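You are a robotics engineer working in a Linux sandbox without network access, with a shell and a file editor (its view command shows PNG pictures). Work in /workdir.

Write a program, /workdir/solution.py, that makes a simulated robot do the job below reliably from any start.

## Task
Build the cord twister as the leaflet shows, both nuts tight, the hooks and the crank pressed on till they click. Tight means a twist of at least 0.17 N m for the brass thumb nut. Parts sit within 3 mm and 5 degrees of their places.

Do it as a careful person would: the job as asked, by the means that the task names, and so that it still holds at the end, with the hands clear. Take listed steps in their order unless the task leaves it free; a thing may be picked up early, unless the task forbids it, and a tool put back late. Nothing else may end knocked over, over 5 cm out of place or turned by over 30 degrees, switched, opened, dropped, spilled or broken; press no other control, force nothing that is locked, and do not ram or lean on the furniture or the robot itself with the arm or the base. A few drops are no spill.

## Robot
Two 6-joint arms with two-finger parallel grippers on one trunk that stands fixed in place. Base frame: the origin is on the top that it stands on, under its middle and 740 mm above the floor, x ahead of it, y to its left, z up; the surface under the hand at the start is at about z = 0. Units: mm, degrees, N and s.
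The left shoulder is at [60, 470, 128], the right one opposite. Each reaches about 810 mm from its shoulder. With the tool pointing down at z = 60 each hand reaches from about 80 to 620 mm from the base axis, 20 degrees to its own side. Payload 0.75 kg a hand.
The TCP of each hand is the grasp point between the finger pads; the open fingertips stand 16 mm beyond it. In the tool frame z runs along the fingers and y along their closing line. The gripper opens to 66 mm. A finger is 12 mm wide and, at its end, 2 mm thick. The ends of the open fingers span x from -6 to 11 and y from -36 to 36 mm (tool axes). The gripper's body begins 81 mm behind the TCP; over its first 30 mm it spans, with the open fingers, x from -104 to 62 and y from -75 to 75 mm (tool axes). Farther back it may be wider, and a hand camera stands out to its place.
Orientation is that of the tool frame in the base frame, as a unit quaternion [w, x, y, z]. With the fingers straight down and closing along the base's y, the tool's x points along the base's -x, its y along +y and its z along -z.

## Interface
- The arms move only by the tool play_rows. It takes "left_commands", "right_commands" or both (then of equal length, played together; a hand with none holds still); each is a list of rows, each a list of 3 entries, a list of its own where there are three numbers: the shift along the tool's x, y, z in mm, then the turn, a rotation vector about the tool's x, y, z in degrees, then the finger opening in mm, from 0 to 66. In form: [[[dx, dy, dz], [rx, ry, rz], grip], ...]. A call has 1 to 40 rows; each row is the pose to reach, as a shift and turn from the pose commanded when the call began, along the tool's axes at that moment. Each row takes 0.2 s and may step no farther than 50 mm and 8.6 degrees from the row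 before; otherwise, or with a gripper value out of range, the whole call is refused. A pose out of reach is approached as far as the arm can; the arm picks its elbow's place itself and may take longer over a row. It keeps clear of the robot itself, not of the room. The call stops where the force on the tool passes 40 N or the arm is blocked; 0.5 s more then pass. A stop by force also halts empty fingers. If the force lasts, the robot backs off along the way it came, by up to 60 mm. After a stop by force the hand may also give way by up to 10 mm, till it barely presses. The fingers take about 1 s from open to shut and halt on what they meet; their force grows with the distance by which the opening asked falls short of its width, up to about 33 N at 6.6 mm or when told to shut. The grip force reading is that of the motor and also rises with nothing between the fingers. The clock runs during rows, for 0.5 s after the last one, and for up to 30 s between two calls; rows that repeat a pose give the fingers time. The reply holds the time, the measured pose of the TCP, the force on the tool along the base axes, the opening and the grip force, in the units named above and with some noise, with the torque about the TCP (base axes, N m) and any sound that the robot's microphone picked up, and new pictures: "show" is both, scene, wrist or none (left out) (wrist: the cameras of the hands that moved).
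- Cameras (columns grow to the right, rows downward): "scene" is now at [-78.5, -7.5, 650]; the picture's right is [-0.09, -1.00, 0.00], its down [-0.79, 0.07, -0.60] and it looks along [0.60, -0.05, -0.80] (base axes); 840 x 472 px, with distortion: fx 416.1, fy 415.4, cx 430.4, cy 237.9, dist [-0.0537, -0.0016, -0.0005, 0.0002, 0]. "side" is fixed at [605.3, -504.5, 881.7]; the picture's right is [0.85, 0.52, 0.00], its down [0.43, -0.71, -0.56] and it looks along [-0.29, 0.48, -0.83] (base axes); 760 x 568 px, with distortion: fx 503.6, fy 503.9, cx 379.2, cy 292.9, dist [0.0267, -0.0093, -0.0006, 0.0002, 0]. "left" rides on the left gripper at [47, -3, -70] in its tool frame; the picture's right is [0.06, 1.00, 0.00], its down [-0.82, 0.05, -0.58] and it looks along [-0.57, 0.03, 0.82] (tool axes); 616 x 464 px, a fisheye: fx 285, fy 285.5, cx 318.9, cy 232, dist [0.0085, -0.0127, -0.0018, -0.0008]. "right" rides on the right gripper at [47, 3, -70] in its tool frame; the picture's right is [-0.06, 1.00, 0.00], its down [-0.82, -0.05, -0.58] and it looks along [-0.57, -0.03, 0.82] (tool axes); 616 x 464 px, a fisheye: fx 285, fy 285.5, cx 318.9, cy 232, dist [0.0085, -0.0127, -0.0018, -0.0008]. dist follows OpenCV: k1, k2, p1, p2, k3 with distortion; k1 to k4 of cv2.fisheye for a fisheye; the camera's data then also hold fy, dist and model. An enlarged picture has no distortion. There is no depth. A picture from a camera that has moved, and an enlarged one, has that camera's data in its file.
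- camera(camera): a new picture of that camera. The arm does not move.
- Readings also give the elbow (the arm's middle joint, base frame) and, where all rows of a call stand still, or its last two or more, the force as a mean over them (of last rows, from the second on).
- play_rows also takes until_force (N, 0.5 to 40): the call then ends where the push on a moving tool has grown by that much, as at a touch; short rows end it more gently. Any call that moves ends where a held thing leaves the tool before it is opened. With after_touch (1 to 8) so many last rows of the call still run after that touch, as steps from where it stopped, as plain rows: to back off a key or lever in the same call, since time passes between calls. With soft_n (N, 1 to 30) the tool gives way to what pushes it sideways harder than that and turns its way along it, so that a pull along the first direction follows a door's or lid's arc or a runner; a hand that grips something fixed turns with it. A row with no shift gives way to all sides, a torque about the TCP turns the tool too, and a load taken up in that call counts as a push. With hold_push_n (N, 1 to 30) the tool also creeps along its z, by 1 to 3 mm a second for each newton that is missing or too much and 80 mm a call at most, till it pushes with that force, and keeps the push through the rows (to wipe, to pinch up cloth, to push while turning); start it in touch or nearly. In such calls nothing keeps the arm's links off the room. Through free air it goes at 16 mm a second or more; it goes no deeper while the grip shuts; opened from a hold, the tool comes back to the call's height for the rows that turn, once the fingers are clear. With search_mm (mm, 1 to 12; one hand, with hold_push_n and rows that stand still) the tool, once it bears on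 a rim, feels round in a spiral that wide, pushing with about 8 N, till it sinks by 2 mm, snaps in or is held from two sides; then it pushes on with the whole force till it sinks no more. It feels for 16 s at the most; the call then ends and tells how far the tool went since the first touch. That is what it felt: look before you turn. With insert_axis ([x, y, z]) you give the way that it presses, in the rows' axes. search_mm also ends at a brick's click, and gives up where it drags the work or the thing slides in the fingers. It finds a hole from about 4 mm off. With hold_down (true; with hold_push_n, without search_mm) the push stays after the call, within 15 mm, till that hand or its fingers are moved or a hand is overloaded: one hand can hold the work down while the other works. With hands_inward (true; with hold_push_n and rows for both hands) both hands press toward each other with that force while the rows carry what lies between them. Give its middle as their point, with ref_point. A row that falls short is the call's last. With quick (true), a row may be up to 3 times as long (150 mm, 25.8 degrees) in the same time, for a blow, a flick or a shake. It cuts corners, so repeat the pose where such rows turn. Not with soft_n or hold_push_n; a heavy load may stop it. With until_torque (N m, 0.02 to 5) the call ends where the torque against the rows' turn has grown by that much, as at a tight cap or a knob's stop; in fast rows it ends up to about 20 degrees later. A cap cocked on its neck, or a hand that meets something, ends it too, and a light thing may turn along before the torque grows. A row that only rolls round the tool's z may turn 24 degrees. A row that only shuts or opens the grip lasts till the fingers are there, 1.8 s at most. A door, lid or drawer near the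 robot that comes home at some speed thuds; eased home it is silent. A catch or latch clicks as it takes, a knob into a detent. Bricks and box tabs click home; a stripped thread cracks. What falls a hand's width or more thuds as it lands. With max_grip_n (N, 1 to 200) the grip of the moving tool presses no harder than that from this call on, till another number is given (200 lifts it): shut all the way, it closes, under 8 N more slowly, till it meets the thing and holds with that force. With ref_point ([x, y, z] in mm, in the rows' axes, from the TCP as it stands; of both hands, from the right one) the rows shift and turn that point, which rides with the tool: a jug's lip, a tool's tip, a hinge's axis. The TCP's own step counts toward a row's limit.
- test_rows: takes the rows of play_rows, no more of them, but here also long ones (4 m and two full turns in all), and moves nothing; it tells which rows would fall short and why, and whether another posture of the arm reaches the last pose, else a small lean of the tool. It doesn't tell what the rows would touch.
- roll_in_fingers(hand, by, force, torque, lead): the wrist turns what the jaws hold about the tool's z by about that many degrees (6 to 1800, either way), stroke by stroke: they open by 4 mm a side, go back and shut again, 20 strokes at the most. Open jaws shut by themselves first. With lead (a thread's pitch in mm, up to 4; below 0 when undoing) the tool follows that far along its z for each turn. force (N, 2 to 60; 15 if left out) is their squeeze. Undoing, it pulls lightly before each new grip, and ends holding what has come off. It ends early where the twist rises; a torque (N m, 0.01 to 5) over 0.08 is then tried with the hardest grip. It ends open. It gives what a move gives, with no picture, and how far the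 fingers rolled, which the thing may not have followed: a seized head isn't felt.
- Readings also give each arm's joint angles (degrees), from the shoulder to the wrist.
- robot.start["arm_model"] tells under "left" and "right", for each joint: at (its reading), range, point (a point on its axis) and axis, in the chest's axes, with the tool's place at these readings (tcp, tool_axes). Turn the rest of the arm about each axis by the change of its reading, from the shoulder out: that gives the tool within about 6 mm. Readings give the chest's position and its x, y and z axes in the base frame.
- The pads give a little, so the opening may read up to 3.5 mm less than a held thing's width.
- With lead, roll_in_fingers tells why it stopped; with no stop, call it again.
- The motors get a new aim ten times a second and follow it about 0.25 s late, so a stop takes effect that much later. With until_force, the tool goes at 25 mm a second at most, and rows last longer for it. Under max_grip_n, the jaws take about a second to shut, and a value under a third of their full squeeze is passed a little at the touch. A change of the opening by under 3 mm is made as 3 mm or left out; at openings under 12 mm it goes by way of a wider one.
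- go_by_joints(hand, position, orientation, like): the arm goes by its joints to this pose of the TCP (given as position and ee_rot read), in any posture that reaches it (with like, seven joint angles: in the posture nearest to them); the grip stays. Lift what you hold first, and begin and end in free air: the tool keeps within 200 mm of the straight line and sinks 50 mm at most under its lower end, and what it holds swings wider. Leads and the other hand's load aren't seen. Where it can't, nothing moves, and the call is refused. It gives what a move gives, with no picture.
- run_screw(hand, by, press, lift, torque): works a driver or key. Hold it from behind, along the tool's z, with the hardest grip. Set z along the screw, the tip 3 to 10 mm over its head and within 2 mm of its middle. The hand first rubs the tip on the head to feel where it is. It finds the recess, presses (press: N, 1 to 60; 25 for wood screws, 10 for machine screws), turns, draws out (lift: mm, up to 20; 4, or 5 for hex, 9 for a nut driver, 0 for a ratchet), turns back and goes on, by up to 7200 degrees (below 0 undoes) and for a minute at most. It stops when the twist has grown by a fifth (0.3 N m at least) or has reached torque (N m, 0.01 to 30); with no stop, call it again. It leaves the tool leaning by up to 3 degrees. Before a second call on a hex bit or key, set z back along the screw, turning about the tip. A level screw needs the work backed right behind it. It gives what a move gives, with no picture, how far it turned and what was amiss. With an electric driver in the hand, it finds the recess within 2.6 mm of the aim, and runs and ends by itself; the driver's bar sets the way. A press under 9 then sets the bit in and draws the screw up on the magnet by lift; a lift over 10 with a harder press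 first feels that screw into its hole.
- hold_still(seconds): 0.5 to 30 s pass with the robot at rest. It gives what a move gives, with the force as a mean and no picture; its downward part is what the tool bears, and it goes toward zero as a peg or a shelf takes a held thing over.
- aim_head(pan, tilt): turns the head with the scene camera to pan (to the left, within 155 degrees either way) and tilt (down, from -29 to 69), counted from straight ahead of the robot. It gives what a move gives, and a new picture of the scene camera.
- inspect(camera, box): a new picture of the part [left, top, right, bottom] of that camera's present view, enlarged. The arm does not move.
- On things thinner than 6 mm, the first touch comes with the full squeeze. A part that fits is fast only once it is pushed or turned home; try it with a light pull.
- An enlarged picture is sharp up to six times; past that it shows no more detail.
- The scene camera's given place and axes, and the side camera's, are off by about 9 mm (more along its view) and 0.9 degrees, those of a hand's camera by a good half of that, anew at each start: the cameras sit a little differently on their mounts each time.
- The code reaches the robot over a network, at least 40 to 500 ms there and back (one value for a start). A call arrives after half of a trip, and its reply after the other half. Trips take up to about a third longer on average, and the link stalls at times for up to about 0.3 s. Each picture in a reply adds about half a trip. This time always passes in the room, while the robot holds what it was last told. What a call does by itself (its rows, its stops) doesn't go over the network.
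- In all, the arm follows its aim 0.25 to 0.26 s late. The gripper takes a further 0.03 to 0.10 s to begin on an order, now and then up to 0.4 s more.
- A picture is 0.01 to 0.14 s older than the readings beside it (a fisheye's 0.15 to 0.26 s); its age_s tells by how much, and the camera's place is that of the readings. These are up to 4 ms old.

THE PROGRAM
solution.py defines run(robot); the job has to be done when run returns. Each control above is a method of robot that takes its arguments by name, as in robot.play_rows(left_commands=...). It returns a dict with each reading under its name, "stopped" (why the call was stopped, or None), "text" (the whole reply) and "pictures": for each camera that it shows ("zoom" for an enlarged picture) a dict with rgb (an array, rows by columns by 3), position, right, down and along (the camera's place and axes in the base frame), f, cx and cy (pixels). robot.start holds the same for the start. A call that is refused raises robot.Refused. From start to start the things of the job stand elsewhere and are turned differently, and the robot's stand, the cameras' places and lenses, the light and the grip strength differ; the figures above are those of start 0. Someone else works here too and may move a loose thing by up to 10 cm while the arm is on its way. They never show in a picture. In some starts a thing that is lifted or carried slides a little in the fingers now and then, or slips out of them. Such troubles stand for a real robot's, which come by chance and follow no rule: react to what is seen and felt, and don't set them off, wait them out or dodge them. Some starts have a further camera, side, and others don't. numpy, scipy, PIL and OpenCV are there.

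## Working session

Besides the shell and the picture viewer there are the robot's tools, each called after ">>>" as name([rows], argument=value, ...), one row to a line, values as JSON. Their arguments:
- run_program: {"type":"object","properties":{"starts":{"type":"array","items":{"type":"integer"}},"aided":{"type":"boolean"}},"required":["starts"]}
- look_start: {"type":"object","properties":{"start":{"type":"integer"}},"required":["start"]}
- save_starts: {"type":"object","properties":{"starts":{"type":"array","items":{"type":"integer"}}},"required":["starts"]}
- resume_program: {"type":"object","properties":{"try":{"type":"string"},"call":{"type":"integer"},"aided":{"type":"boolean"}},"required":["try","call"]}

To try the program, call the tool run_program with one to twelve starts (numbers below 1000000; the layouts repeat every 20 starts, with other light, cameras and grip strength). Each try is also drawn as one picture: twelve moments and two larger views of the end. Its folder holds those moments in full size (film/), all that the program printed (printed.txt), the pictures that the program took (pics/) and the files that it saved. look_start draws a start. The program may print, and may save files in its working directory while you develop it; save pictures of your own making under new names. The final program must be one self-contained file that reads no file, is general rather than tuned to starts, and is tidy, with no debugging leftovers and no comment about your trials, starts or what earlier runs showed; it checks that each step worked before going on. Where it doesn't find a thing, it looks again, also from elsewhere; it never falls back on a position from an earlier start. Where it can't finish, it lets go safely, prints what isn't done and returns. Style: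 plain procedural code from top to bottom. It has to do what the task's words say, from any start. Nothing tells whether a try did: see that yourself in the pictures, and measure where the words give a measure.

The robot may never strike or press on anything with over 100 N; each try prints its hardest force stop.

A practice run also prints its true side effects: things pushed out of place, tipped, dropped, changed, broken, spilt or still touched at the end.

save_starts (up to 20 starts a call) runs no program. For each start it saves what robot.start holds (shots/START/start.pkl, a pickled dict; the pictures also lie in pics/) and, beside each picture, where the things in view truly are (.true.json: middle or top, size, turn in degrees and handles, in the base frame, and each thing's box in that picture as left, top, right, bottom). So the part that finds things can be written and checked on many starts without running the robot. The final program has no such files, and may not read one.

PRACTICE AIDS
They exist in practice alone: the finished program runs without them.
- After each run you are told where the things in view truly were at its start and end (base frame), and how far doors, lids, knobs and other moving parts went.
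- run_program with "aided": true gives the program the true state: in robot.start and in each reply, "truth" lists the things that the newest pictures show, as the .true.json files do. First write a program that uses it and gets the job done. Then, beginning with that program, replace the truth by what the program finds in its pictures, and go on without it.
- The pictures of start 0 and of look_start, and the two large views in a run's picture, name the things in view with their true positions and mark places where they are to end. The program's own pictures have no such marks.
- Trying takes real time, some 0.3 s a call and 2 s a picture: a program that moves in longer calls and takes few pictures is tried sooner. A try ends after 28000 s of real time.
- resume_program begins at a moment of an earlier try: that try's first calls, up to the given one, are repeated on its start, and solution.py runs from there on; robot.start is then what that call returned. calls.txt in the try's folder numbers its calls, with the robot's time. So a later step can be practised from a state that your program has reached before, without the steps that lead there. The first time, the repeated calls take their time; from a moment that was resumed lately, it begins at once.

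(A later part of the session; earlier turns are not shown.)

```bash
cd /workdir && cat src/30_cam.py src/35_track.py src/37_maps.py src/40_calib.py
```

```text
# ---------------------------------------------------------------- pictures

def given_camera_pose(picture):
    return pose(picture["position"], orthonormal([picture[k] for k in ("right", "down", "along")]))


def pixels(lens, points):
    """Pixels of points given in the camera's frame."""
    x, y, z = np.moveaxis(points @ lens.get("turn", np.eye(3)), -1, 0)
    if lens.get("model") == "fisheye":
        radius = np.hypot(x, y) + 1e-9
        angle = np.arctan2(radius, z)
        scale = angle * np.polyval(np.r_[lens["dist"][::-1], 1], np.minimum(angle ** 2, 2.2)) / radius
    else:
        scale = 1 / np.maximum(z, 1e-3)
    return np.stack([lens["cx"] + lens["f"] * x * scale, lens["cy"] + lens.get("fy", lens["f"]) * y * scale], -1)


def rays(lens, uv):
    """Unit rays of pixels, in the camera's frame."""
    xy = (np.asarray(uv, float) - [lens["cx"], lens["cy"]]) / [lens["f"], lens.get("fy", lens["f"])]
    radius = norm(xy, axis=-1, keepdims=True) + 1e-9
    angle = np.arctan(radius)
    if lens.get("model") == "fisheye":
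        for _ in range(6):
            angle = radius / np.polyval(np.r_[lens["dist"][::-1], 1], np.minimum(angle ** 2, 2.2))
    return np.concatenate([xy * np.sin(angle) / radius, np.cos(angle)], -1) @ lens.get("turn", np.eye(3)).T


def sample(image, uv):
    uv = np.asarray(uv, np.float32)
    grid = uv if uv.ndim == 3 else uv[:, None]
    values = cv2.remap(image, grid[..., 0], grid[..., 1], cv2.INTER_LINEAR, borderMode=cv2.BORDER_REPLICATE)
    return values if uv.ndim == 3 else values[:, 0]



def make_view(arm, picture):
    rgb = cv2.GaussianBlur(picture["rgb"].astype(np.float32), (0, 0), 0.6) / 255
    return SimpleNamespace(arm=arm, lens=picture, rgb=rgb, q=arm.q.copy(), width=arm.width, channels={}, mask=None)


def look(arm):
    """A picture from the hand's camera, once the arm has come to rest."""
    rest(arm)
    return make_view(arm, arm.robot.camera(camera=arm.side)["pictures"][arm.side])


def enlarged(view, picture):
    """An enlarged picture as a view of its own, at half size, in the frame of the view that it is from."""
    turn = given_camera_pose(view.lens)[:3, :3].T @ given_camera_pose(picture)[:3, :3]
    lens = dict(f=picture["f"] / 2, cx=picture["cx"] / 2 - 0.25, cy=picture["cy"] / 2 - 0.25, turn=turn)
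    rgb = cv2.resize(picture["rgb"].astype(np.float32) / 255, None, fx=0.5, fy=0.5, interpolation=cv2.INTER_AREA)
    grid = np.stack(np.meshgrid(np.arange(rgb.shape[1]), np.arange(rgb.shape[0])), -1)
    mask = sample(free_mask(view), pixels(view.lens, rays(lens, grid)))
    mask = cv2.erode(mask, np.ones((5, 5)), borderValue=0)
    return SimpleNamespace(arm=view.arm, lens=lens, rgb=rgb, q=view.q, channels={}, mask=mask)


def zoom(view, point, size):
    """A closer view of what lies within size / 2 of a point; the arm must not have moved since the view."""
    local = apply(inv(camera_pose(view)), point)
    half = np.clip(size / 2 / norm(local) * view.lens["f"], 55, 200)
    height, width = view.rgb.shape[:2]
    u, v = np.clip(pixels(view.lens, local), half, [width - 1 - half, height - 1 - half])
    reply = view.arm.robot.inspect(camera=view.arm.side, box=[int(u - half), int(v - half), int(u + half), int(v + half)])
    return enlarged(view, reply["pictures"]["zoom"])


def camera_pose(view):
    return forward(view.arm, view.q + view.arm.offsets) @ view.arm.mount


def ramp(value, none, full):
    return np.clip((value - none) / (full - none), 0, 1)


def channel(view, name):
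    """How much each pixel looks like a material; an edge of it is a step of about one."""
    if name not in view.channels:
        r, g, b = np.moveaxis(view.rgb / view.arm.white, -1, 0)
        warm, yellow = np.log((r + 0.03) / (g + 0.03)), np.log((g + 0.03) / (b + 0.03))
        formula = {
            "any": lambda: view.rgb / 0.35,
            "dark": lambda: -np.minimum(view.rgb.max(2), 0.65) / 0.4,
            "light": lambda: view.rgb[..., 1] / 0.2,
            "bed": lambda: (b - 2 * r) / 0.55,
            "steel": lambda: (view.rgb[..., 0] - 0.6 * view.rgb[..., 2]) / 0.2,
            "orange": lambda: (r - 0.8 * g - 0.9 * b) / 0.4,
            "red": lambda: (r - 1.6 * g) / 0.5,
            "blue paint": lambda: ramp((b - r) / (r + g + b + 0.15), 0.01, 0.11),
            "orange paint": lambda: ramp(warm, 0.3, 0.48) * ramp(yellow, 0.1, 0.3),
            "red paint": lambda: ramp(warm, 0.6, 0.9) * ramp(yellow, 0.4, 0.2),
            "white paint": lambda: ramp(np.abs(warm + yellow), 0.35, 0.2) * ramp(g, 0.4, 0.6),
            "black paint": lambda: ramp(np.abs(warm + yellow + 0.05), 0.3, 0.2) * ramp(r / np.percentile(r, 85), 0.66, 0.45),
            "brass": lambda: ramp(yellow - 1.2 * warm, 0.25, 0.5) * ramp(warm, -0.3, -0.15)}
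        view.channels[name] = formula[name]().astype(np.float32)
    return view.channels[name]


def free_mask(view):
    """Pixels that show the room: neither the fingers nor the rim of the lens."""
    if view.mask is None:
        mask = np.zeros(view.rgb.shape[:2], np.uint8)
        cv2.circle(mask, (round(view.lens["cx"]), round(view.lens["cy"])), 300, 1, -1)
        for side in (1, -1):
            corners = apply(view.arm.fingers.pose, (FINGER + [0, view.width / 2, 0]) * [1, side, 1])
            border = np.vstack([np.linspace(a, b, 8) for a, b in zip(corners, np.roll(corners, -1, 0))])
            cv2.fillPoly(mask, [pixels(view.lens, border).round().astype(np.int32)], 0)
        view.mask = cv2.erode(mask, np.ones((5, 5)), borderValue=0)
    return view.mask


def outline(pieces, covers, blockers, eye, spacing):
    """Points on the outline of a union of convex pieces as seen from eye, and its direction there.
    Covers hide what lies behind them, blockers also what is seen just beside them."""
    facing = turn_onto(unit(unit(np.vstack(pieces) - eye).mean(0)), EZ)

    def flat(points):
        local = (points - eye) @ facing.T
        return local[:, :2] / np.maximum(local[:, 2:], 1.0)

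    hulls = [p[cv2.convexHull(flat(p).astype(np.float32), returnPoints=False)[:, 0]] for p in pieces + covers + blockers]
    margins = [0.001] * len(pieces) + [0.003] * len(covers) + [0.008] * len(blockers)
    points, tangents, owners = [], [], []
    for index, hull in enumerate(hulls[:len(pieces)]):
        edges = np.roll(hull, -1, 0) - hull
        ends = np.cumsum(norm(edges, axis=1))
        along = np.arange(spacing / 2, ends[-1], spacing)
        edge = np.searchsorted(ends, along)
        points.append(hull[edge] + edges[edge] - unit(edges[edge]) * (ends[edge] - along)[:, None])
        tangents.append(unit(edges[edge]))
        owners.append(np.full(len(edge), index))
    points, tangents, owners = np.vstack(points), np.vstack(tangents), np.concatenate(owners)
    seen, where = np.ones(len(points), bool), flat(points)
    for index, hull in enumerate(hulls):
        corners = flat(hull)
        outward = unit((np.roll(corners, -1, 0) - corners)[:, ::-1] * [1, -1])
        distance = (where @ outward.T - (corners * outward).sum(1)).max(1)
        seen &= (owners == index) | (distance > margins[index])
    return points[seen], tangents[seen]


def find_edges(image, uv, normals, reach):
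    """How far along each normal the picture steps down most, and by how much."""
    steps = np.arange(-reach - 2, reach + 2.1, 0.5)
    line = uv[:, None] + normals[:, None] * steps[:, None]
    across = normals[:, None, ::-1] * [1, -1]
    profile = sum(sample(image, line + k * across) for k in (-0.8, 0, 0.8)) / 3
    drop, steps = profile[:, :-4] - profile[:, 4:], steps[2:-2]
    drop = norm(drop, axis=2) if drop.ndim == 3 else drop
    best = np.clip((drop * np.exp(-0.35 * (steps / reach) ** 2)).argmax(1), 1, len(steps) - 2)
    before, peak, after = (drop[np.arange(len(uv)), best + k] for k in (-1, 0, 1))
    return steps[best] + 0.5 * np.clip(0.5 * (before - after) / np.minimum(before - 2 * peak + after, -1e-6), -1, 1), peak


def project_edges(view, T, points, tangents):
    """Pixels and outward normals of outline points, for a pose T in the camera's frame."""
    uv = pixels(view.lens, apply(T, points))
    along = unit(pixels(view.lens, apply(T, points + 0.05 * tangents)) - uv)
    return uv, along[:, ::-1] * [1, -1]


def fit_edges(view, edges_of, guess, spread, reaches, mask=None):
    """Refine a pose in the camera's frame till the edges that edges_of(pose) gives lie on the picture's."""
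    T, prior = guess, inv(spread) if np.ndim(spread) == 2 else np.diag(1 / np.square(spread))
    magnification = view.lens["f"] / 285
    for reach in np.array(reaches) * magnification:
        found = []
        for points, tangents, name in edges_of(T):
            uv, normals = project_edges(view, T, points, tangents)
            free = np.ones(len(uv), bool) if mask is None or not len(uv) else sample(mask, uv) > 0
            if free.any():
                points, uv, normals = points[free], uv[free], normals[free]
                shift, strength = find_edges(channel(view, name), uv, normals, reach)
                found.append((points, uv + normals * shift[:, None], normals, strength, np.full(len(uv), name)))
        if not found:
            return SimpleNamespace(pose=guess, information=np.zeros((6, 6)), support=0.0, count=0, score=0.0, layers={})
        points, targets, normals, strength, names = (np.concatenate(column) for column in zip(*found))
        for _ in range(4):
            errors = [((pixels(view.lens, apply(T @ twist(step), points)) - targets) * normals).sum(1)
                      for step in np.vstack([np.zeros(6), np.eye(6) * 0.01])]
            error, jacobian = errors[0], (np.array(errors[1:]) - errors[0]).T / 0.01
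            scale = max(reach / 4, 0.5)
            weight = np.clip(strength / 0.2 - 0.4, 0, 1) / (1 + (error / scale) ** 2) / (2 * scale) ** 2
            information = jacobian.T @ (jacobian * weight[:, None])
            T = T @ twist(-np.linalg.solve(information + prior,
                                           jacobian.T @ (error * weight) + prior @ untwist(inv(guess) @ T)))
        support = (np.abs(error) < max(1.0, 0.7 * magnification)) & (strength > 0.12)
    return SimpleNamespace(pose=T, information=information, support=support.mean(), count=int(support.sum()),
                           score=(support * ramp(strength, 0, 0.35) - 0.3).sum(),
                           layers={name: support[names == name].mean() for name in set(names)})


def spread_about(T, frame, spread):
    """Covariance of a pose T that may be off by `spread` along and about the axes of another frame."""
    link = inv(T) @ frame
    slopes = np.array([untwist(link @ twist(0.01 * step) @ inv(link)) / 0.01 for step in np.eye(6)]).T
    return slopes @ np.diag(np.square(spread)) @ slopes.T


def track(view, shape, guess, spread, reaches, blockers=()):
    """Fit a shape's pose in the base frame to a view. Blockers are pieces in the base frame."""
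    camera = camera_pose(view)

    def edges_of(T):
        eye = inv(T)[:3, 3]
        covers, hiding, edges = [], [apply(inv(camera @ T), p) for p in blockers], []
        for pieces, name in shape[::-1]:
            if np.ptp(pieces[0][:, 2]) == 0 and unit(eye - pieces[0][0])[2] < 0.25:
                continue
            if name:
                edges.append((*outline(pieces, covers, hiding, eye, norm(eye) * 3 / view.lens["f"]), name))
            (covers if name else hiding).extend(pieces)
        return edges

    fit = fit_edges(view, edges_of, inv(camera) @ guess, spread, reaches, free_mask(view))
    fit.in_camera, fit.pose = fit.pose, camera @ fit.pose
    return fit


# ---------------------------------------------------------------- the table seen from above

def level_grid(low, high, height, cell):
    """Points of a level rectangle; rows run along x."""
    xs, ys = np.meshgrid(np.arange(low[0], high[0], cell), np.arange(low[1], high[1], cell), indexing="ij")
    return np.stack([xs, ys, np.full(xs.shape, height)], -1)


def from_above(view, name, grid):
    """A channel at the points of a grid, and how sharply the view shows each of them (0: not at all)."""
    camera = camera_pose(view)
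    local = apply(inv(camera), grid)
    uv = pixels(view.lens, local)
    sharpness = (sample(free_mask(view), uv) > 0) * (camera[2, 3] / norm(local, axis=-1)) ** 3 * 300 / camera[2, 3]
    return sample(channel(view, name), uv), sharpness


def correlate(image, kernel):
    return cv2.filter2D(image.astype(np.float32), -1, kernel.astype(np.float32), borderType=cv2.BORDER_CONSTANT)


def annulus(inner, outer, cell):
    """A kernel that takes the mean over a ring, and the angles of its cells."""
    x, y = np.meshgrid(*[np.arange(-(outer // cell) - 1, outer // cell + 2) * cell] * 2, indexing="ij")
    inside = ramp(np.hypot(x, y), outer + cell / 2, outer - cell / 2) * ramp(np.hypot(x, y), inner - cell / 2, inner + cell / 2)
    return inside / inside.sum(), np.arctan2(y, x)


def likeness(view, kind, grid):
    """How much each point of a grid looks like the middle of a part: a spot of its colour, or a ring of teeth."""
    cell = grid[1, 0, 0] - grid[0, 0, 0]
    paint, sharpness = from_above(view, kind.paint, grid)
    spot = correlate(paint * (sharpness > 0), annulus(-1, kind.spot, cell)[0])
    if kind is not WHITE_GEAR:
        return spot - 1.5 * correlate(paint, annulus(kind.spot + 8, kind.spot + 14, cell)[0])
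    colours = from_above(view, "any", grid)[0]
    band, angles = annulus(12.8, 17, cell)
    waves = sum(correlate(colours, band * wave(12 * angles)) ** 2 for wave in (np.cos, np.sin)).sum(2)
    variance = (correlate(colours ** 2, band) - correlate(colours, band) ** 2).sum(2)
    whole = correlate(sharpness > 0, band) > 0.97
    return whole * ramp(spot, 0.3, 0.7) * np.sqrt(5 * waves / (np.abs(variance) + 0.01))


def match_flat(view, shape, grid):
    """The level pose at which a flat shape's edges best lie on the view's, and the share of them that do."""
    cell = grid[1, 0, 0] - grid[0, 0, 0]
    colours, sharpness = from_above(view, "any", grid)
    dx, dy = np.gradient(cv2.GaussianBlur(colours, (0, 0), 1.0), axis=(0, 1))
    direction = ((dx + 1j * dy) ** 2).sum(2) / ((dx ** 2 + dy ** 2).sum(2) + 0.003)
    direction *= cv2.erode(sharpness, np.ones((5, 5))) > 0
    edges = [outline(pieces, [], [], EZ * 5000, 1.0) for pieces, name in shape if name]
    points, tangents = ((np.vstack(column)[:, :2] @ [1, 1j]) for column in zip(*edges))
    half = int(np.abs(points).max() / cell) + 2
    best = (-np.inf, None)
    for yaw in range(0, 360, 3):
        turn, kernel = np.exp(1j * np.radians(yaw)), np.zeros((2 * half + 1, 2 * half + 1), complex)
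        cells = np.round(points * turn / cell) + half * (1 + 1j)
        np.add.at(kernel, (cells.real.astype(int), cells.imag.astype(int)), -(tangents * turn) ** 2 / len(points))
        score = correlate(direction.real, kernel.real) + correlate(direction.imag, kernel.imag)
        where = np.unravel_index(score.argmax(), score.shape)
        best = max(best, (score[where], flat_pose(*grid[where][:2], 0, yaw)), key=lambda option: option[0])
    return best[1], best[0]


def match_area(evidence, grid, pieces, yaws):
    """The level pose at which pieces best cover the evidence (+1 for, -1 against), and the share covered."""
    cell = grid[1, 0, 0] - grid[0, 0, 0]
    half = int(max(norm(p[:, :2], axis=1).max() for p in pieces) / cell) + 4
    best = (-np.inf, None)
    for yaw in yaws:
        inside = np.zeros((2 * half + 1, 2 * half + 1), np.uint8)
        for piece in pieces:
            corners = (piece @ rot(EZ * yaw).T)[:, 1::-1] / cell + half
            cv2.fillConvexPoly(inside, cv2.convexHull(corners.round().astype(np.int32)), 1)
        kernel = 2.0 * inside - cv2.dilate(inside, np.ones((7, 7)))
        score = correlate(evidence, kernel) / np.abs(kernel).sum()
        where = np.unravel_index(score.argmax(), score.shape)
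        if score[where] > best[0]:
            best = (score[where], flat_pose(*grid[where][:2], 0, yaw))
    return best[1], best[0]

# ---------------------------------------------------------------- calibration

FINGER_NOISE = (0.3, 0.3, 0.6, 0.3, 0.3, 0.3)
CALIBRATION_VIEWS = [(0, 0, 0, 190), (-80, 10, -15, 200), (80, 10, 15, 200), (0, 40, 0, 220), (-140, -20, 0, 220), (140, -20, 0, 220)]


def measure_white(arm, view):
    """The camera's colour cast, from the bright and nearly grey table."""
    colours = view.rgb[::4, ::4].reshape(-1, 3)
    grey = colours[(colours.min(1) > 0.45) & (colours.max(1) < 0.96) & (colours.min(1) > 0.75 * colours.max(1))]
    arm.white = np.median(grey / grey.mean(1, keepdims=True), 0) if len(grey) > 200 else np.ones(3)


def sight_fingers(arm, views):
    """Where the fingertips are in the camera's frame. They are what stays dark in every view."""
    view = SimpleNamespace(arm=arm, lens=views[0].lens, channels={}, rgb=np.max([v.rgb for v in views], 0))
    points, tangents = [], []
    for side in (1, -1):
        for (a, b), way in zip((FINGER_EDGES + [0, views[0].width / 2, 0]) * [1, side, 1], (-1, -1, 1)):
            points.append(np.linspace(a, b, 14)[2:-2])
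            tangents.append(np.tile(unit(b - a) * side * way, (10, 1)))
    points, tangents, nominal = np.vstack(points), np.vstack(tangents), inv(arm.given_mount) @ arm.tips
    shifts = np.stack(np.meshgrid(np.arange(-15, 16, 1.5), np.arange(-15, 16, 1.5), np.arange(-21, 22, 3)), -1)
    shifts = shifts.reshape(-1, 1, 3)
    normals = project_edges(view, nominal, points, tangents)[1]
    uv, dark = pixels(view.lens, apply(nominal, points + shifts)), channel(view, "dark")
    score = (sample(dark, uv - 3 * normals) - sample(dark, uv + 3 * normals)).sum(1)
    return fit_edges(view, lambda T: [(points, tangents, "dark")], nominal @ pose(shifts[score.argmax(), 0]),
                     (4, 4, 4, 0.5, 0.5, 0.5), (6, 4, 3, 2, 2))


def whitener(information, noise):
    """Scales a pose error to unit variance, given a fit's information and the model's own noise."""
    return np.linalg.cholesky(inv(inv(information + 1e-6 * np.eye(6)) + np.diag(np.square(noise)))).T


def level(T):
    return flat_pose(T[0, 3], T[1, 3], 0, heading(T[:, 0]))


def solve_calibration(job):
    """Joint offsets, camera mounts and bed poses that explain all sightings; gives each sighting's misfit."""
    weights = [whitener(s.fit.information, (0.3, 0.3, 0.3, 0.12, 0.12, 0.12)) for s in job.sightings]
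    finger_weights = [whitener(arm.fingers.information, FINGER_NOISE) for arm in job.arms]
    spread = np.r_[([3.0] * 6 + [6.0] * 3 + [0.5] * 3) * 2, [100, 100, 30] * len(job.beds)]
    beds = list(job.beds)

    def errors(x):
        for arm, values in zip(job.arms, x[:24].reshape(2, 12)):
            arm.offsets, arm.mount = values[:6], arm.given_mount @ twist(values[6:])
        job.beds = [bed @ flat_pose(dx, dy, 0, turn) for bed, (dx, dy, turn) in zip(beds, x[24:].reshape(-1, 3))]
        seen = [w @ untwist(inv(camera_pose(s) @ s.fit.in_camera) @ job.beds[s.place])
                for w, s in zip(weights, job.sightings)]
        tips = [w @ untwist(inv(arm.mount @ arm.fingers.pose) @ arm.tips) for w, arm in zip(finger_weights, job.arms)]
        return np.r_[np.ravel(seen) / (1 + np.ravel(seen) ** 2 / 16) ** 0.25, np.ravel(tips), x / spread]

    start = np.concatenate([np.r_[arm.offsets, untwist(inv(arm.given_mount) @ arm.mount)] for arm in job.arms])
    result = least_squares(errors, np.r_[start, np.zeros(3 * len(beds))], ftol=1e-4)
    misfit = errors(result.x)[:6 * len(weights)]
    job.bed = job.beds[-1]
    return norm(misfit.reshape(-1, 6), axis=1)


def add_sighting(job, view, fit):
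    """Take a sighting of the bed into the calibration. One that does not fit means the bed has moved."""
    sighting = SimpleNamespace(arm=view.arm, q=view.q, fit=fit, place=len(job.beds) - 1)
    job.sightings.append(sighting)
    if not job.beds or solve_calibration(job)[-1] > 11:
        job.beds.append(level(camera_pose(view) @ fit.in_camera))
        sighting.place += 1
        solve_calibration(job)


def bed_shape(job):
    """The bed's shape, with the parts that have been built on it hiding some of its edges."""
    return BED + [([apply(T, piece) for piece in hull(kind)], None) for kind, T in job.built]


def find_bed(job, view):
    """Search a view for the bed. While it is bare, the pattern of washers tells which end is which."""
    grid = level_grid((20, -330), (620, 330), 15, 4)
    blue, sharpness = from_above(view, "blue paint", grid)
    guess, share = match_area((2 * blue - 1) * (sharpness > 0), grid, [SLAB], range(0, 180, 5))
    if share < 0.1:
        return None
    rough = track(view, BED[:1], guess, (20, 20, 20, 4, 4, 8), (20, 14, 9, 5, 3))
    fits = [track(view, bed_shape(job), rough.pose @ flat_pose(0, 0, 0, yaw), (3, 3, 8, 3, 3, 2), (4, 3, 2, 2))
            for yaw in (0, 180)]
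    marks = [fit.pose[:3, 0] @ job.bed[:3, 0] if job.built else fit.layers.get("steel", 0) for fit in fits]
    fit = fits[np.argmax(marks)]
    return fit if fit.support > 0.6 and fit.count > 150 and np.ptp(marks) > 0.25 else None


def calibrate(job):
    """Find the fingers in each hand's camera, then the arms' and cameras' errors from views of the bed."""
    views = []
    for arm in job.arms:
        for x, y, z, yaw in ((270, 60, 260, 180), (300, 120, 230, 125), (240, 110, 230, 235)):
            travel(job, arm, pose((x, y * arm.sign, z), downward(yaw)))
            views.append(look(arm))
        measure_white(arm, views[-3])
        arm.fingers = sight_fingers(arm, views[-3:])
        arm.mount = arm.tips @ inv(arm.fingers.pose)
    for view in views:
        sight_bed(job, view)
    for arm in job.arms[::-1]:
        if job.bed is None and not seek_bed(job, arm):
            return False
        for turn, pitch, lean, distance in CALIBRATION_VIEWS:
            target = job.bed[:3, 3] + EZ * WASHER_TOP
            sight_bed(job, look_at(job, arm, target, distance, heading(arm.points[1] - target) + turn, pitch, lean))
    return all(sum(s.arm is arm for s in job.sightings) >= 4 for arm in job.arms)


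def sight_bed(job, view):
    fit = view and find_bed(job, view)
    if fit:
        add_sighting(job, view, fit)
        job.depth = max(job.depth, apply(job.bed, SLAB)[:, 0].max() + 15)
    return bool(fit)


def seek_bed(job, arm):
    targets = [(330, 0, 15), (200, 100 * arm.sign, 15), (450, 100 * arm.sign, 15), (330, -100 * arm.sign, 15)]
    return any(sight_bed(job, look_at(job, arm, target, 330)) for target in targets)


def follow_bed(job, view, blockers=()):
    """The bed's pose as this view shows it, which also cancels the camera's own error; None if it has moved away."""
    fit = track(view, bed_shape(job), job.bed, (2, 2, 1, 0.3, 0.3, 1), (6, 4, 3, 2), blockers)
    if fit.support < 0.5:
        return None
    job.bed = level(fit.pose)
    return fit.pose
```

```bash
cd /workdir && cat src/45_find.py src/50_handle.py
```

```text
# ---------------------------------------------------------------- finding parts

SURVEY = [(330, 300), (120, 220), (430, 400), (330, 30), (470, 170), (250, 430)]
STANDS = [(18, 0, 110), (60, 470, 125), (60, -470, 125)]
LOOSE_SPREAD = (3, 3, 3, 12, 12, 12)
PLATE_SPREAD = (4, 4, 4, 3, 3, 3)


def best_fit(view, kind, starts, pivot, spread, blockers=()):
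    """The best fit of a part from several guesses and from nudges of the best; spread is about a frame on the part."""
    def fit(T, reaches):
        return track(view, kind.shape, T, spread_about(T, T @ pivot, spread), reaches, blockers)

    nudges = [pivot @ twist(way * step) @ inv(pivot) for step in np.diag(spread) if step.max() > 2 for way in (1.2, -1.2)]
    best = max((fit(T, (7, 5, 3, 2, 1.5, 1)) for T in starts), key=lambda f: f.score)
    for _ in range(3):
        rival = max((fit(best.pose @ nudge, (4, 3, 2, 1.5, 1, 1)) for nudge in nudges), key=lambda f: f.score)
        if rival.score < best.score + 1:
            break
        best = rival
    return best


def closer(view, kind, point):
    return view if kind is PLATE else zoom(view, point, kind.size)


def fit_part(job, view, kind, *groups):
    """The pose of a part that lies free, from groups of guesses along one line of sight; None if it isn't there."""
    view, fits = closer(view, kind, apply(groups[0][0], kind.middle)), []
    pieces = [apply(job.bed @ T, piece) for other, T in job.built for piece in hull(other)]
    for starts in groups:
        blockers = [piece for piece in pieces if piece[:, 2].max() > apply(starts[0], kind.middle)[2] + 3]
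        fits.append(best_fit(view, kind, starts, pose(kind.middle), PLATE_SPREAD if kind is PLATE else LOOSE_SPREAD, blockers))
    fit = max(fits, key=lambda f: f.score)
    if fit.support < 0.55 or fit.count < 40:
        return None
    job.depth = max(job.depth, apply(fit.pose, kind.middle)[0] + 15)
    return fit.pose


def suspects(job, view, kind, centre, reach, least):
    """Guesses at the loose parts of a kind that a view shows round a centre, the likeliest first."""
    low, high = np.array(centre[:2]) - reach, np.array(centre[:2]) + reach
    if kind is PLATE:
        T, score = match_flat(view, kind.shape, level_grid(low - 100, high + 100, 20, 3))
        return [shifted(T, 14 * EZ)] if score > least + 0.1 else []
    grid, back = level_grid(low, high, 13, 1.25), inv(camera_pose(view))
    built = np.zeros(view.rgb.shape[:2], np.uint8)
    for piece in [apply(back @ job.bed @ T, p) for other, T in job.built if other.paint == kind.paint for p in hull(other)]:
        cv2.fillConvexPoly(built, cv2.convexHull(pixels(view.lens, piece).astype(np.int32)), 1)
    score = likeness(view, kind, grid) * (from_above(view, kind.paint, grid)[1] > 0.35)
    score[sample(built, pixels(view.lens, apply(back, grid))) > 0] = 0
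    for x, y, radius in STANDS:
        score[norm(grid[..., :2] - [x, y], axis=2) < radius] = 0
    guesses = []
    while score.max() > least and len(guesses) < 4:
        point = grid[np.unravel_index(score.argmax(), score.shape)]
        guesses.append(pose(point - kind.middle))
        score[norm(grid - point, axis=2) < kind.spot + 12] = 0
    return guesses


def on_bed(job, point):
    return np.all(np.abs(apply(inv(job.bed), point)[:2]) < SLAB.max(0)[:2] + 8)


def close_view(job, arm, kind, point, turn=0):
    return look_at(job, arm, point, 260 if kind is PLATE else 150, heading(arm.points[1] - point) + turn, 5)


def examine(job, arm, kind, guess, turn):
    """Look closely at a suspect and try every way in which the part may lie there."""
    point = apply(guess, kind.middle)
    view = close_view(job, arm, kind, point, turn)
    guesses = view and suspects(job, view, kind, point, 65, 0.2)
    if not guesses:
        return None
    guess = min(guesses[:2], key=lambda T: norm(apply(T, kind.middle) - point))
    eye, point = camera_pose(view)[:3, 3], apply(guess, kind.middle)
    points = [eye + (point - eye) * (eye[2] - z) / (eye[2] - point[2]) for z in [point[2]] + [28, 40, 52] * int(on_bed(job, point))]
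    T = fit_part(job, view, kind, *([pose(p, guess[:3, :3] @ R) @ pose(-np.array(kind.middle)) for R in kind.rests] for p in points))
    return recheck(job, arm, kind, T) if T is not None and on_bed(job, T[:3, 3]) else T


def recheck(job, arm, kind, T):
    """The pose of a part that should be near T, or None. On the bed, it has gone along wherever that has."""
    local, riding = inv(job.bed) @ T, on_bed(job, T[:3, 3])
    for turn in (0, 60, -60):
        view = close_view(job, arm, kind, apply(T, kind.middle), turn)
        if view and riding:
            if follow_bed(job, view, [apply(T, piece) for piece in hull(kind)]) is None:
                view = seek_bed(job, arm) and close_view(job, arm, kind, apply(job.bed @ local, kind.middle), turn)
        found = fit_part(job, view, kind, [job.bed @ local, T] if riding else [T]) if view else None
        if found is not None:
            return found


def find(job, kind, first_arm, hint=None):
    """The pose of a loose part: round the hint if there is one, then all over the table, ever less choosily."""
    arms = sorted(job.arms, key=lambda arm: arm is not first_arm)
    places = [(arm, (x, y * arm.sign, 12)) for arm in arms for x, y in SURVEY]
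    if hint is not None:
        places.insert(0, (job.arms[int(hint[1] < 0)], (*hint[:2], 12)))
    for least, turn in ((0.4, 0), (0.2, 60), (0.2, -60)):
        tried = []
        for arm, target in places:
            view = look_at(job, arm, target, 330, 180 + turn / 2)
            guesses = suspects(job, view, kind, target, 260, least) if view else []
            for guess in sorted(guesses, key=lambda T: hint is not None and norm(T[:2, 3] - hint[:2])):
                if all(norm(guess[:2, 3] - point) > 15 for point in tried):
                    tried.append(guess[:2, 3])
                    T = examine(job, arm, kind, guess, turn)
                    if T is not None:
                        return T


# ---------------------------------------------------------------- choosing a grasp

PITCHES = (0, 10, -10, 20, -20, 30, -30, 38, -38, 45, -45, 52)
HOVER = 30.0


def grasps(job, arm, kind, T, pitches=PITCHES):
    """Hand poses that can take a part as it lies, with their costs, the cheapest first."""
    columns, options = obstacles(job), []
    for side in kind.sides or heading(T[2]) + np.arange(0, 360, 15):
        closing = T[:3, :3] @ rot(EZ * side) @ EY
        slope = abs(90 - angle_between(closing, EZ))
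        for pitch in pitches if slope < 7 else ():
            G = pose(apply(T, kind.grip), downward(heading(closing) + 90, pitch)) @ pose(EZ * kind.depth)
            lean = angle_between(G[:3, 2], -T[:3, 2])
            if lean < 115 and joint_margin(arm, shifted(G, 10 * EZ)) > 0:
                options.append((pose_cost(job, arm, G, kind.opening, columns) + slope / 3 + abs(pitch) / 15 + lean / 15, G))
    return sorted((option for option in options if np.isfinite(option[0])), key=lambda option: option[0])


def best_target(job, arm, kind, held, targets):
    """Of these poses for a held part, the one that suits the arm best, after its cost."""
    columns, options = obstacles(job), []
    for T in targets:
        H = T @ inv(held)
        if H[2, 2] < -0.55 and H[2, 0] > -0.65:
            cost = pose_cost(job, arm, H, kind.width + 10, columns) + 10 * max(0, -0.2 - H[2, 0])
            options.append((cost + (np.isfinite(cost) and max(0, 3 - joint_margin(arm, shifted(H, 25 * EZ)))), T))
    return min(options, key=lambda option: option[0], default=(np.inf, None))


def plan_move(job, kind, T, targets, failed=()):
    """The arm and the grasp that best bring a part from T to one of the targets, avoiding grasps that failed."""
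    plan = SimpleNamespace(cost=np.inf, targets=targets)
    options = [(cost + sum(4 * (G[:3, 1] @ F[:3, 1]) ** 8 + 3 * (G[:3, 2] @ F[:3, 2]) ** 60 for F in failed), arm, G)
               for arm in job.arms for cost, G in grasps(job, arm, kind, T)]
    for cost, arm, G in sorted(options, key=lambda option: option[0]):
        if cost < plan.cost:
            cost += best_target(job, arm, kind, inv(G) @ T, targets)[0]
        if cost < plan.cost:
            plan.cost, plan.arm, plan.grasp = cost, arm, G
    return plan


def free_spot(job, arm):
    """A bare place on the table or the board, within easy reach."""
    wanted = np.array([300, 260 * arm.sign, 6])
    grid = level_grid(wanted - 170, wanted + 170, 6, 2)
    view = look_at(job, arm, wanted, 330, 180)
    if view is None:
        return wanted
    colours, sharpness = from_above(view, "any", grid)
    edges = ramp(norm(np.gradient(cv2.GaussianBlur(colours, (0, 0), 1.0), axis=(0, 1)), axis=(0, 3)), 0.03, 0.1)
    clutter = cv2.blur(np.maximum(edges, sharpness == 0).astype(np.float32), (45, 45))
    clutter += norm(grid - wanted, axis=2) / 5000 + (np.abs(apply(inv(job.bed), grid)[..., :2]) < (190, 120)).all(2)
    return grid[np.unravel_index(clutter.argmin(), clutter.shape)]


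def plan_relay(job, kind, T, targets, failed):
    """A move that lays a part down so that the next one can bring it to the targets."""
    spot = free_spot(job, job.arms[int(T[1, 3] < 0)])
    if kind.seat == CLICKED:
        level_axis = turn_onto(T[:3, 2], unit(T[:3, 2] * [1, 1, 0] + 1e-6 * EX)) @ T[:3, :3]
        rests = [pose(spot + 8 * EZ, rot(EZ * way) @ level_axis) @ pose(-np.array(kind.grip)) for way in range(0, 360, 20)]
        onward = [plan_move(job, kind, laid, targets).cost for laid in rests]
        choices = [[rests[k]] for k in np.argsort(onward)]
    else:
        choices = [[pose(spot + EZ * tilt / 3, rot(EZ * way) @ rot(EY * tilt) @ rot(EZ * -heading(T[2]) + EZ * side))
                    for way in range(0, 360, 30) for side in (0, 180)] for tilt in (0, 15, 30)]
    return next((plan for plan in (plan_move(job, kind, T, rests, failed) for rests in choices) if np.isfinite(plan.cost)), None)


# ---------------------------------------------------------------- taking and placing

def holding(arm):
    return arm.load is not None and abs(arm.width - arm.load.kind.width) < 3


def let_go(arm):
    set_opening(arm, arm.width + 11)
    arm.load = None
    lift(arm, HOVER)


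def reach_round(job, arm, kind, T, G, opening):
    """Bring the open fingers round a part, after a last look from above it. Gives its pose, or None if it has gone."""
    set_opening(arm, opening, 1)
    if not travel(job, arm, shifted(G, HOVER * EZ)):
        return None
    fit = track(closer(look(arm), kind, apply(T, kind.middle)), kind.shape, T,
                spread_about(T, pose(apply(T, kind.grip)), (2.5, 2.5, 1.2, 3, 3, 3)), (7, 5, 3, 2, 1.5, 1))
    if fit.support < 0.45:
        return None
    G = shifted(G, apply(fit.pose, kind.grip) - apply(T, kind.grip))
    line_up(arm, G, apply(T, np.vstack(hull(kind)))[:, 2].max() - G[2, 3] + 12, 0.8)
    lower(arm, G[2, 3], 1.0)
    return fit.pose


def pick(job, arm, kind, T, G):
    T = reach_round(job, arm, kind, T, G, kind.opening)
    if T is None:
        return False
    close_fingers(arm)
    held = inv(hand_pose(arm)) @ T
    squared = turn_onto(held[:3, 2], unit(held[:3, 2] * [1, 0, 1])) @ held[:3, :3]
    arm.load = SimpleNamespace(kind=kind, held=pose(apply(held, kind.grip) * [1, 0, 1], squared) @ pose(-np.array(kind.grip)))
    if not (holding(arm) and lift(arm, HOVER) and holding(arm)):
        let_go(arm)
    return holding(arm)


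def sight_load(arm, view):
    """Measure how the part sits in the fingers; it can slide between the pads and turn about their line."""
    kind, held, hand = arm.load.kind, arm.load.held, hand_pose(arm, view.q)
    pivot = pose(kind.grip, rot(EZ * (heading(held[1]) - 90)))
    spread = (3, 0.3, 2.5, 1, 3, 1.5) if kind is PLATE else (2.5, 0.3, 2.5, 1, 7, 6)
    fit = best_fit(closer(view, kind, apply(hand @ held, kind.middle)), kind, [hand @ held], pivot, spread)
    if fit.support > 0.4:
        arm.load.held = inv(hand) @ fit.pose


def carried(arm):
    return hand_pose(arm) @ arm.load.held


def aim_at_pin(job, arm, seat):
    """Line a held part up over its pin, by looks at both. Gives the hand's pose at which they meet, or None."""
    kind, H = arm.load.kind, None
    for _ in range(4):
        view = look(arm)
        if not holding(arm):
            return None
        sight_load(arm, view)
        bed = follow_bed(job, view, [apply(carried(arm), piece) for piece in hull(kind)])
        if bed is None:
            seek_bed(job, arm)
            return None
        goal = shifted(bed @ seat, (kind.entry - kind.seat) * EZ)
        if len(kind.sides) == 0 and kind.period in (15, 360):
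            goal = goal @ flat_pose(0, 0, 0, heading((inv(goal) @ carried(arm))[:, 0]))
        bores = apply(arm.load.held, [(*p, 0) for p in (POSTS if kind is PLATE else [(0, 0)])])
        before, H = H, goal @ inv(arm.load.held)
        if before is not None and lined_up(arm, H, bores, 0.9):
            break
        line_up(arm, H, 12, 0.9 if kind is PLATE else 0.6, bores)
    return H


def put_on(job, arm, seats):
    """Slide a held part onto its pin, in whichever of the seats' turns suits the arm; it is let go only there."""
    kind = arm.load.kind
    for attempt in range(5):
        if not holding(arm):
            return False
        cost, target = best_target(job, arm, kind, arm.load.held, [job.bed @ seat for seat in seats])
        if not np.isfinite(cost):
            return False
        seat = inv(job.bed) @ target
        if not travel(job, arm, shifted(target @ inv(arm.load.held), (kind.entry - kind.seat + HOVER) * EZ)):
            continue
        H = aim_at_pin(job, arm, seat)
        if H is None:
            continue
        lower(arm, H[2, 3] - 3)
        for search in ({}, {"search_mm": 4}):
            press(arm, 5, **search)
            if not holding(arm):
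                return False
            if carried(arm)[2, 3] < kind.seat + 4:
                return True
        if not lift(arm, HOVER):
            return True
    return False


def lay_down(job, arm, rests):
    """Lower a held part gently onto the table."""
    cost, T = best_target(job, arm, arm.load.kind, arm.load.held, rests)
    if np.isfinite(cost) and travel(job, arm, shifted(T @ inv(arm.load.held), 20 * EZ)):
        lower(arm, (T @ inv(arm.load.held))[2, 3], 1.0)
```

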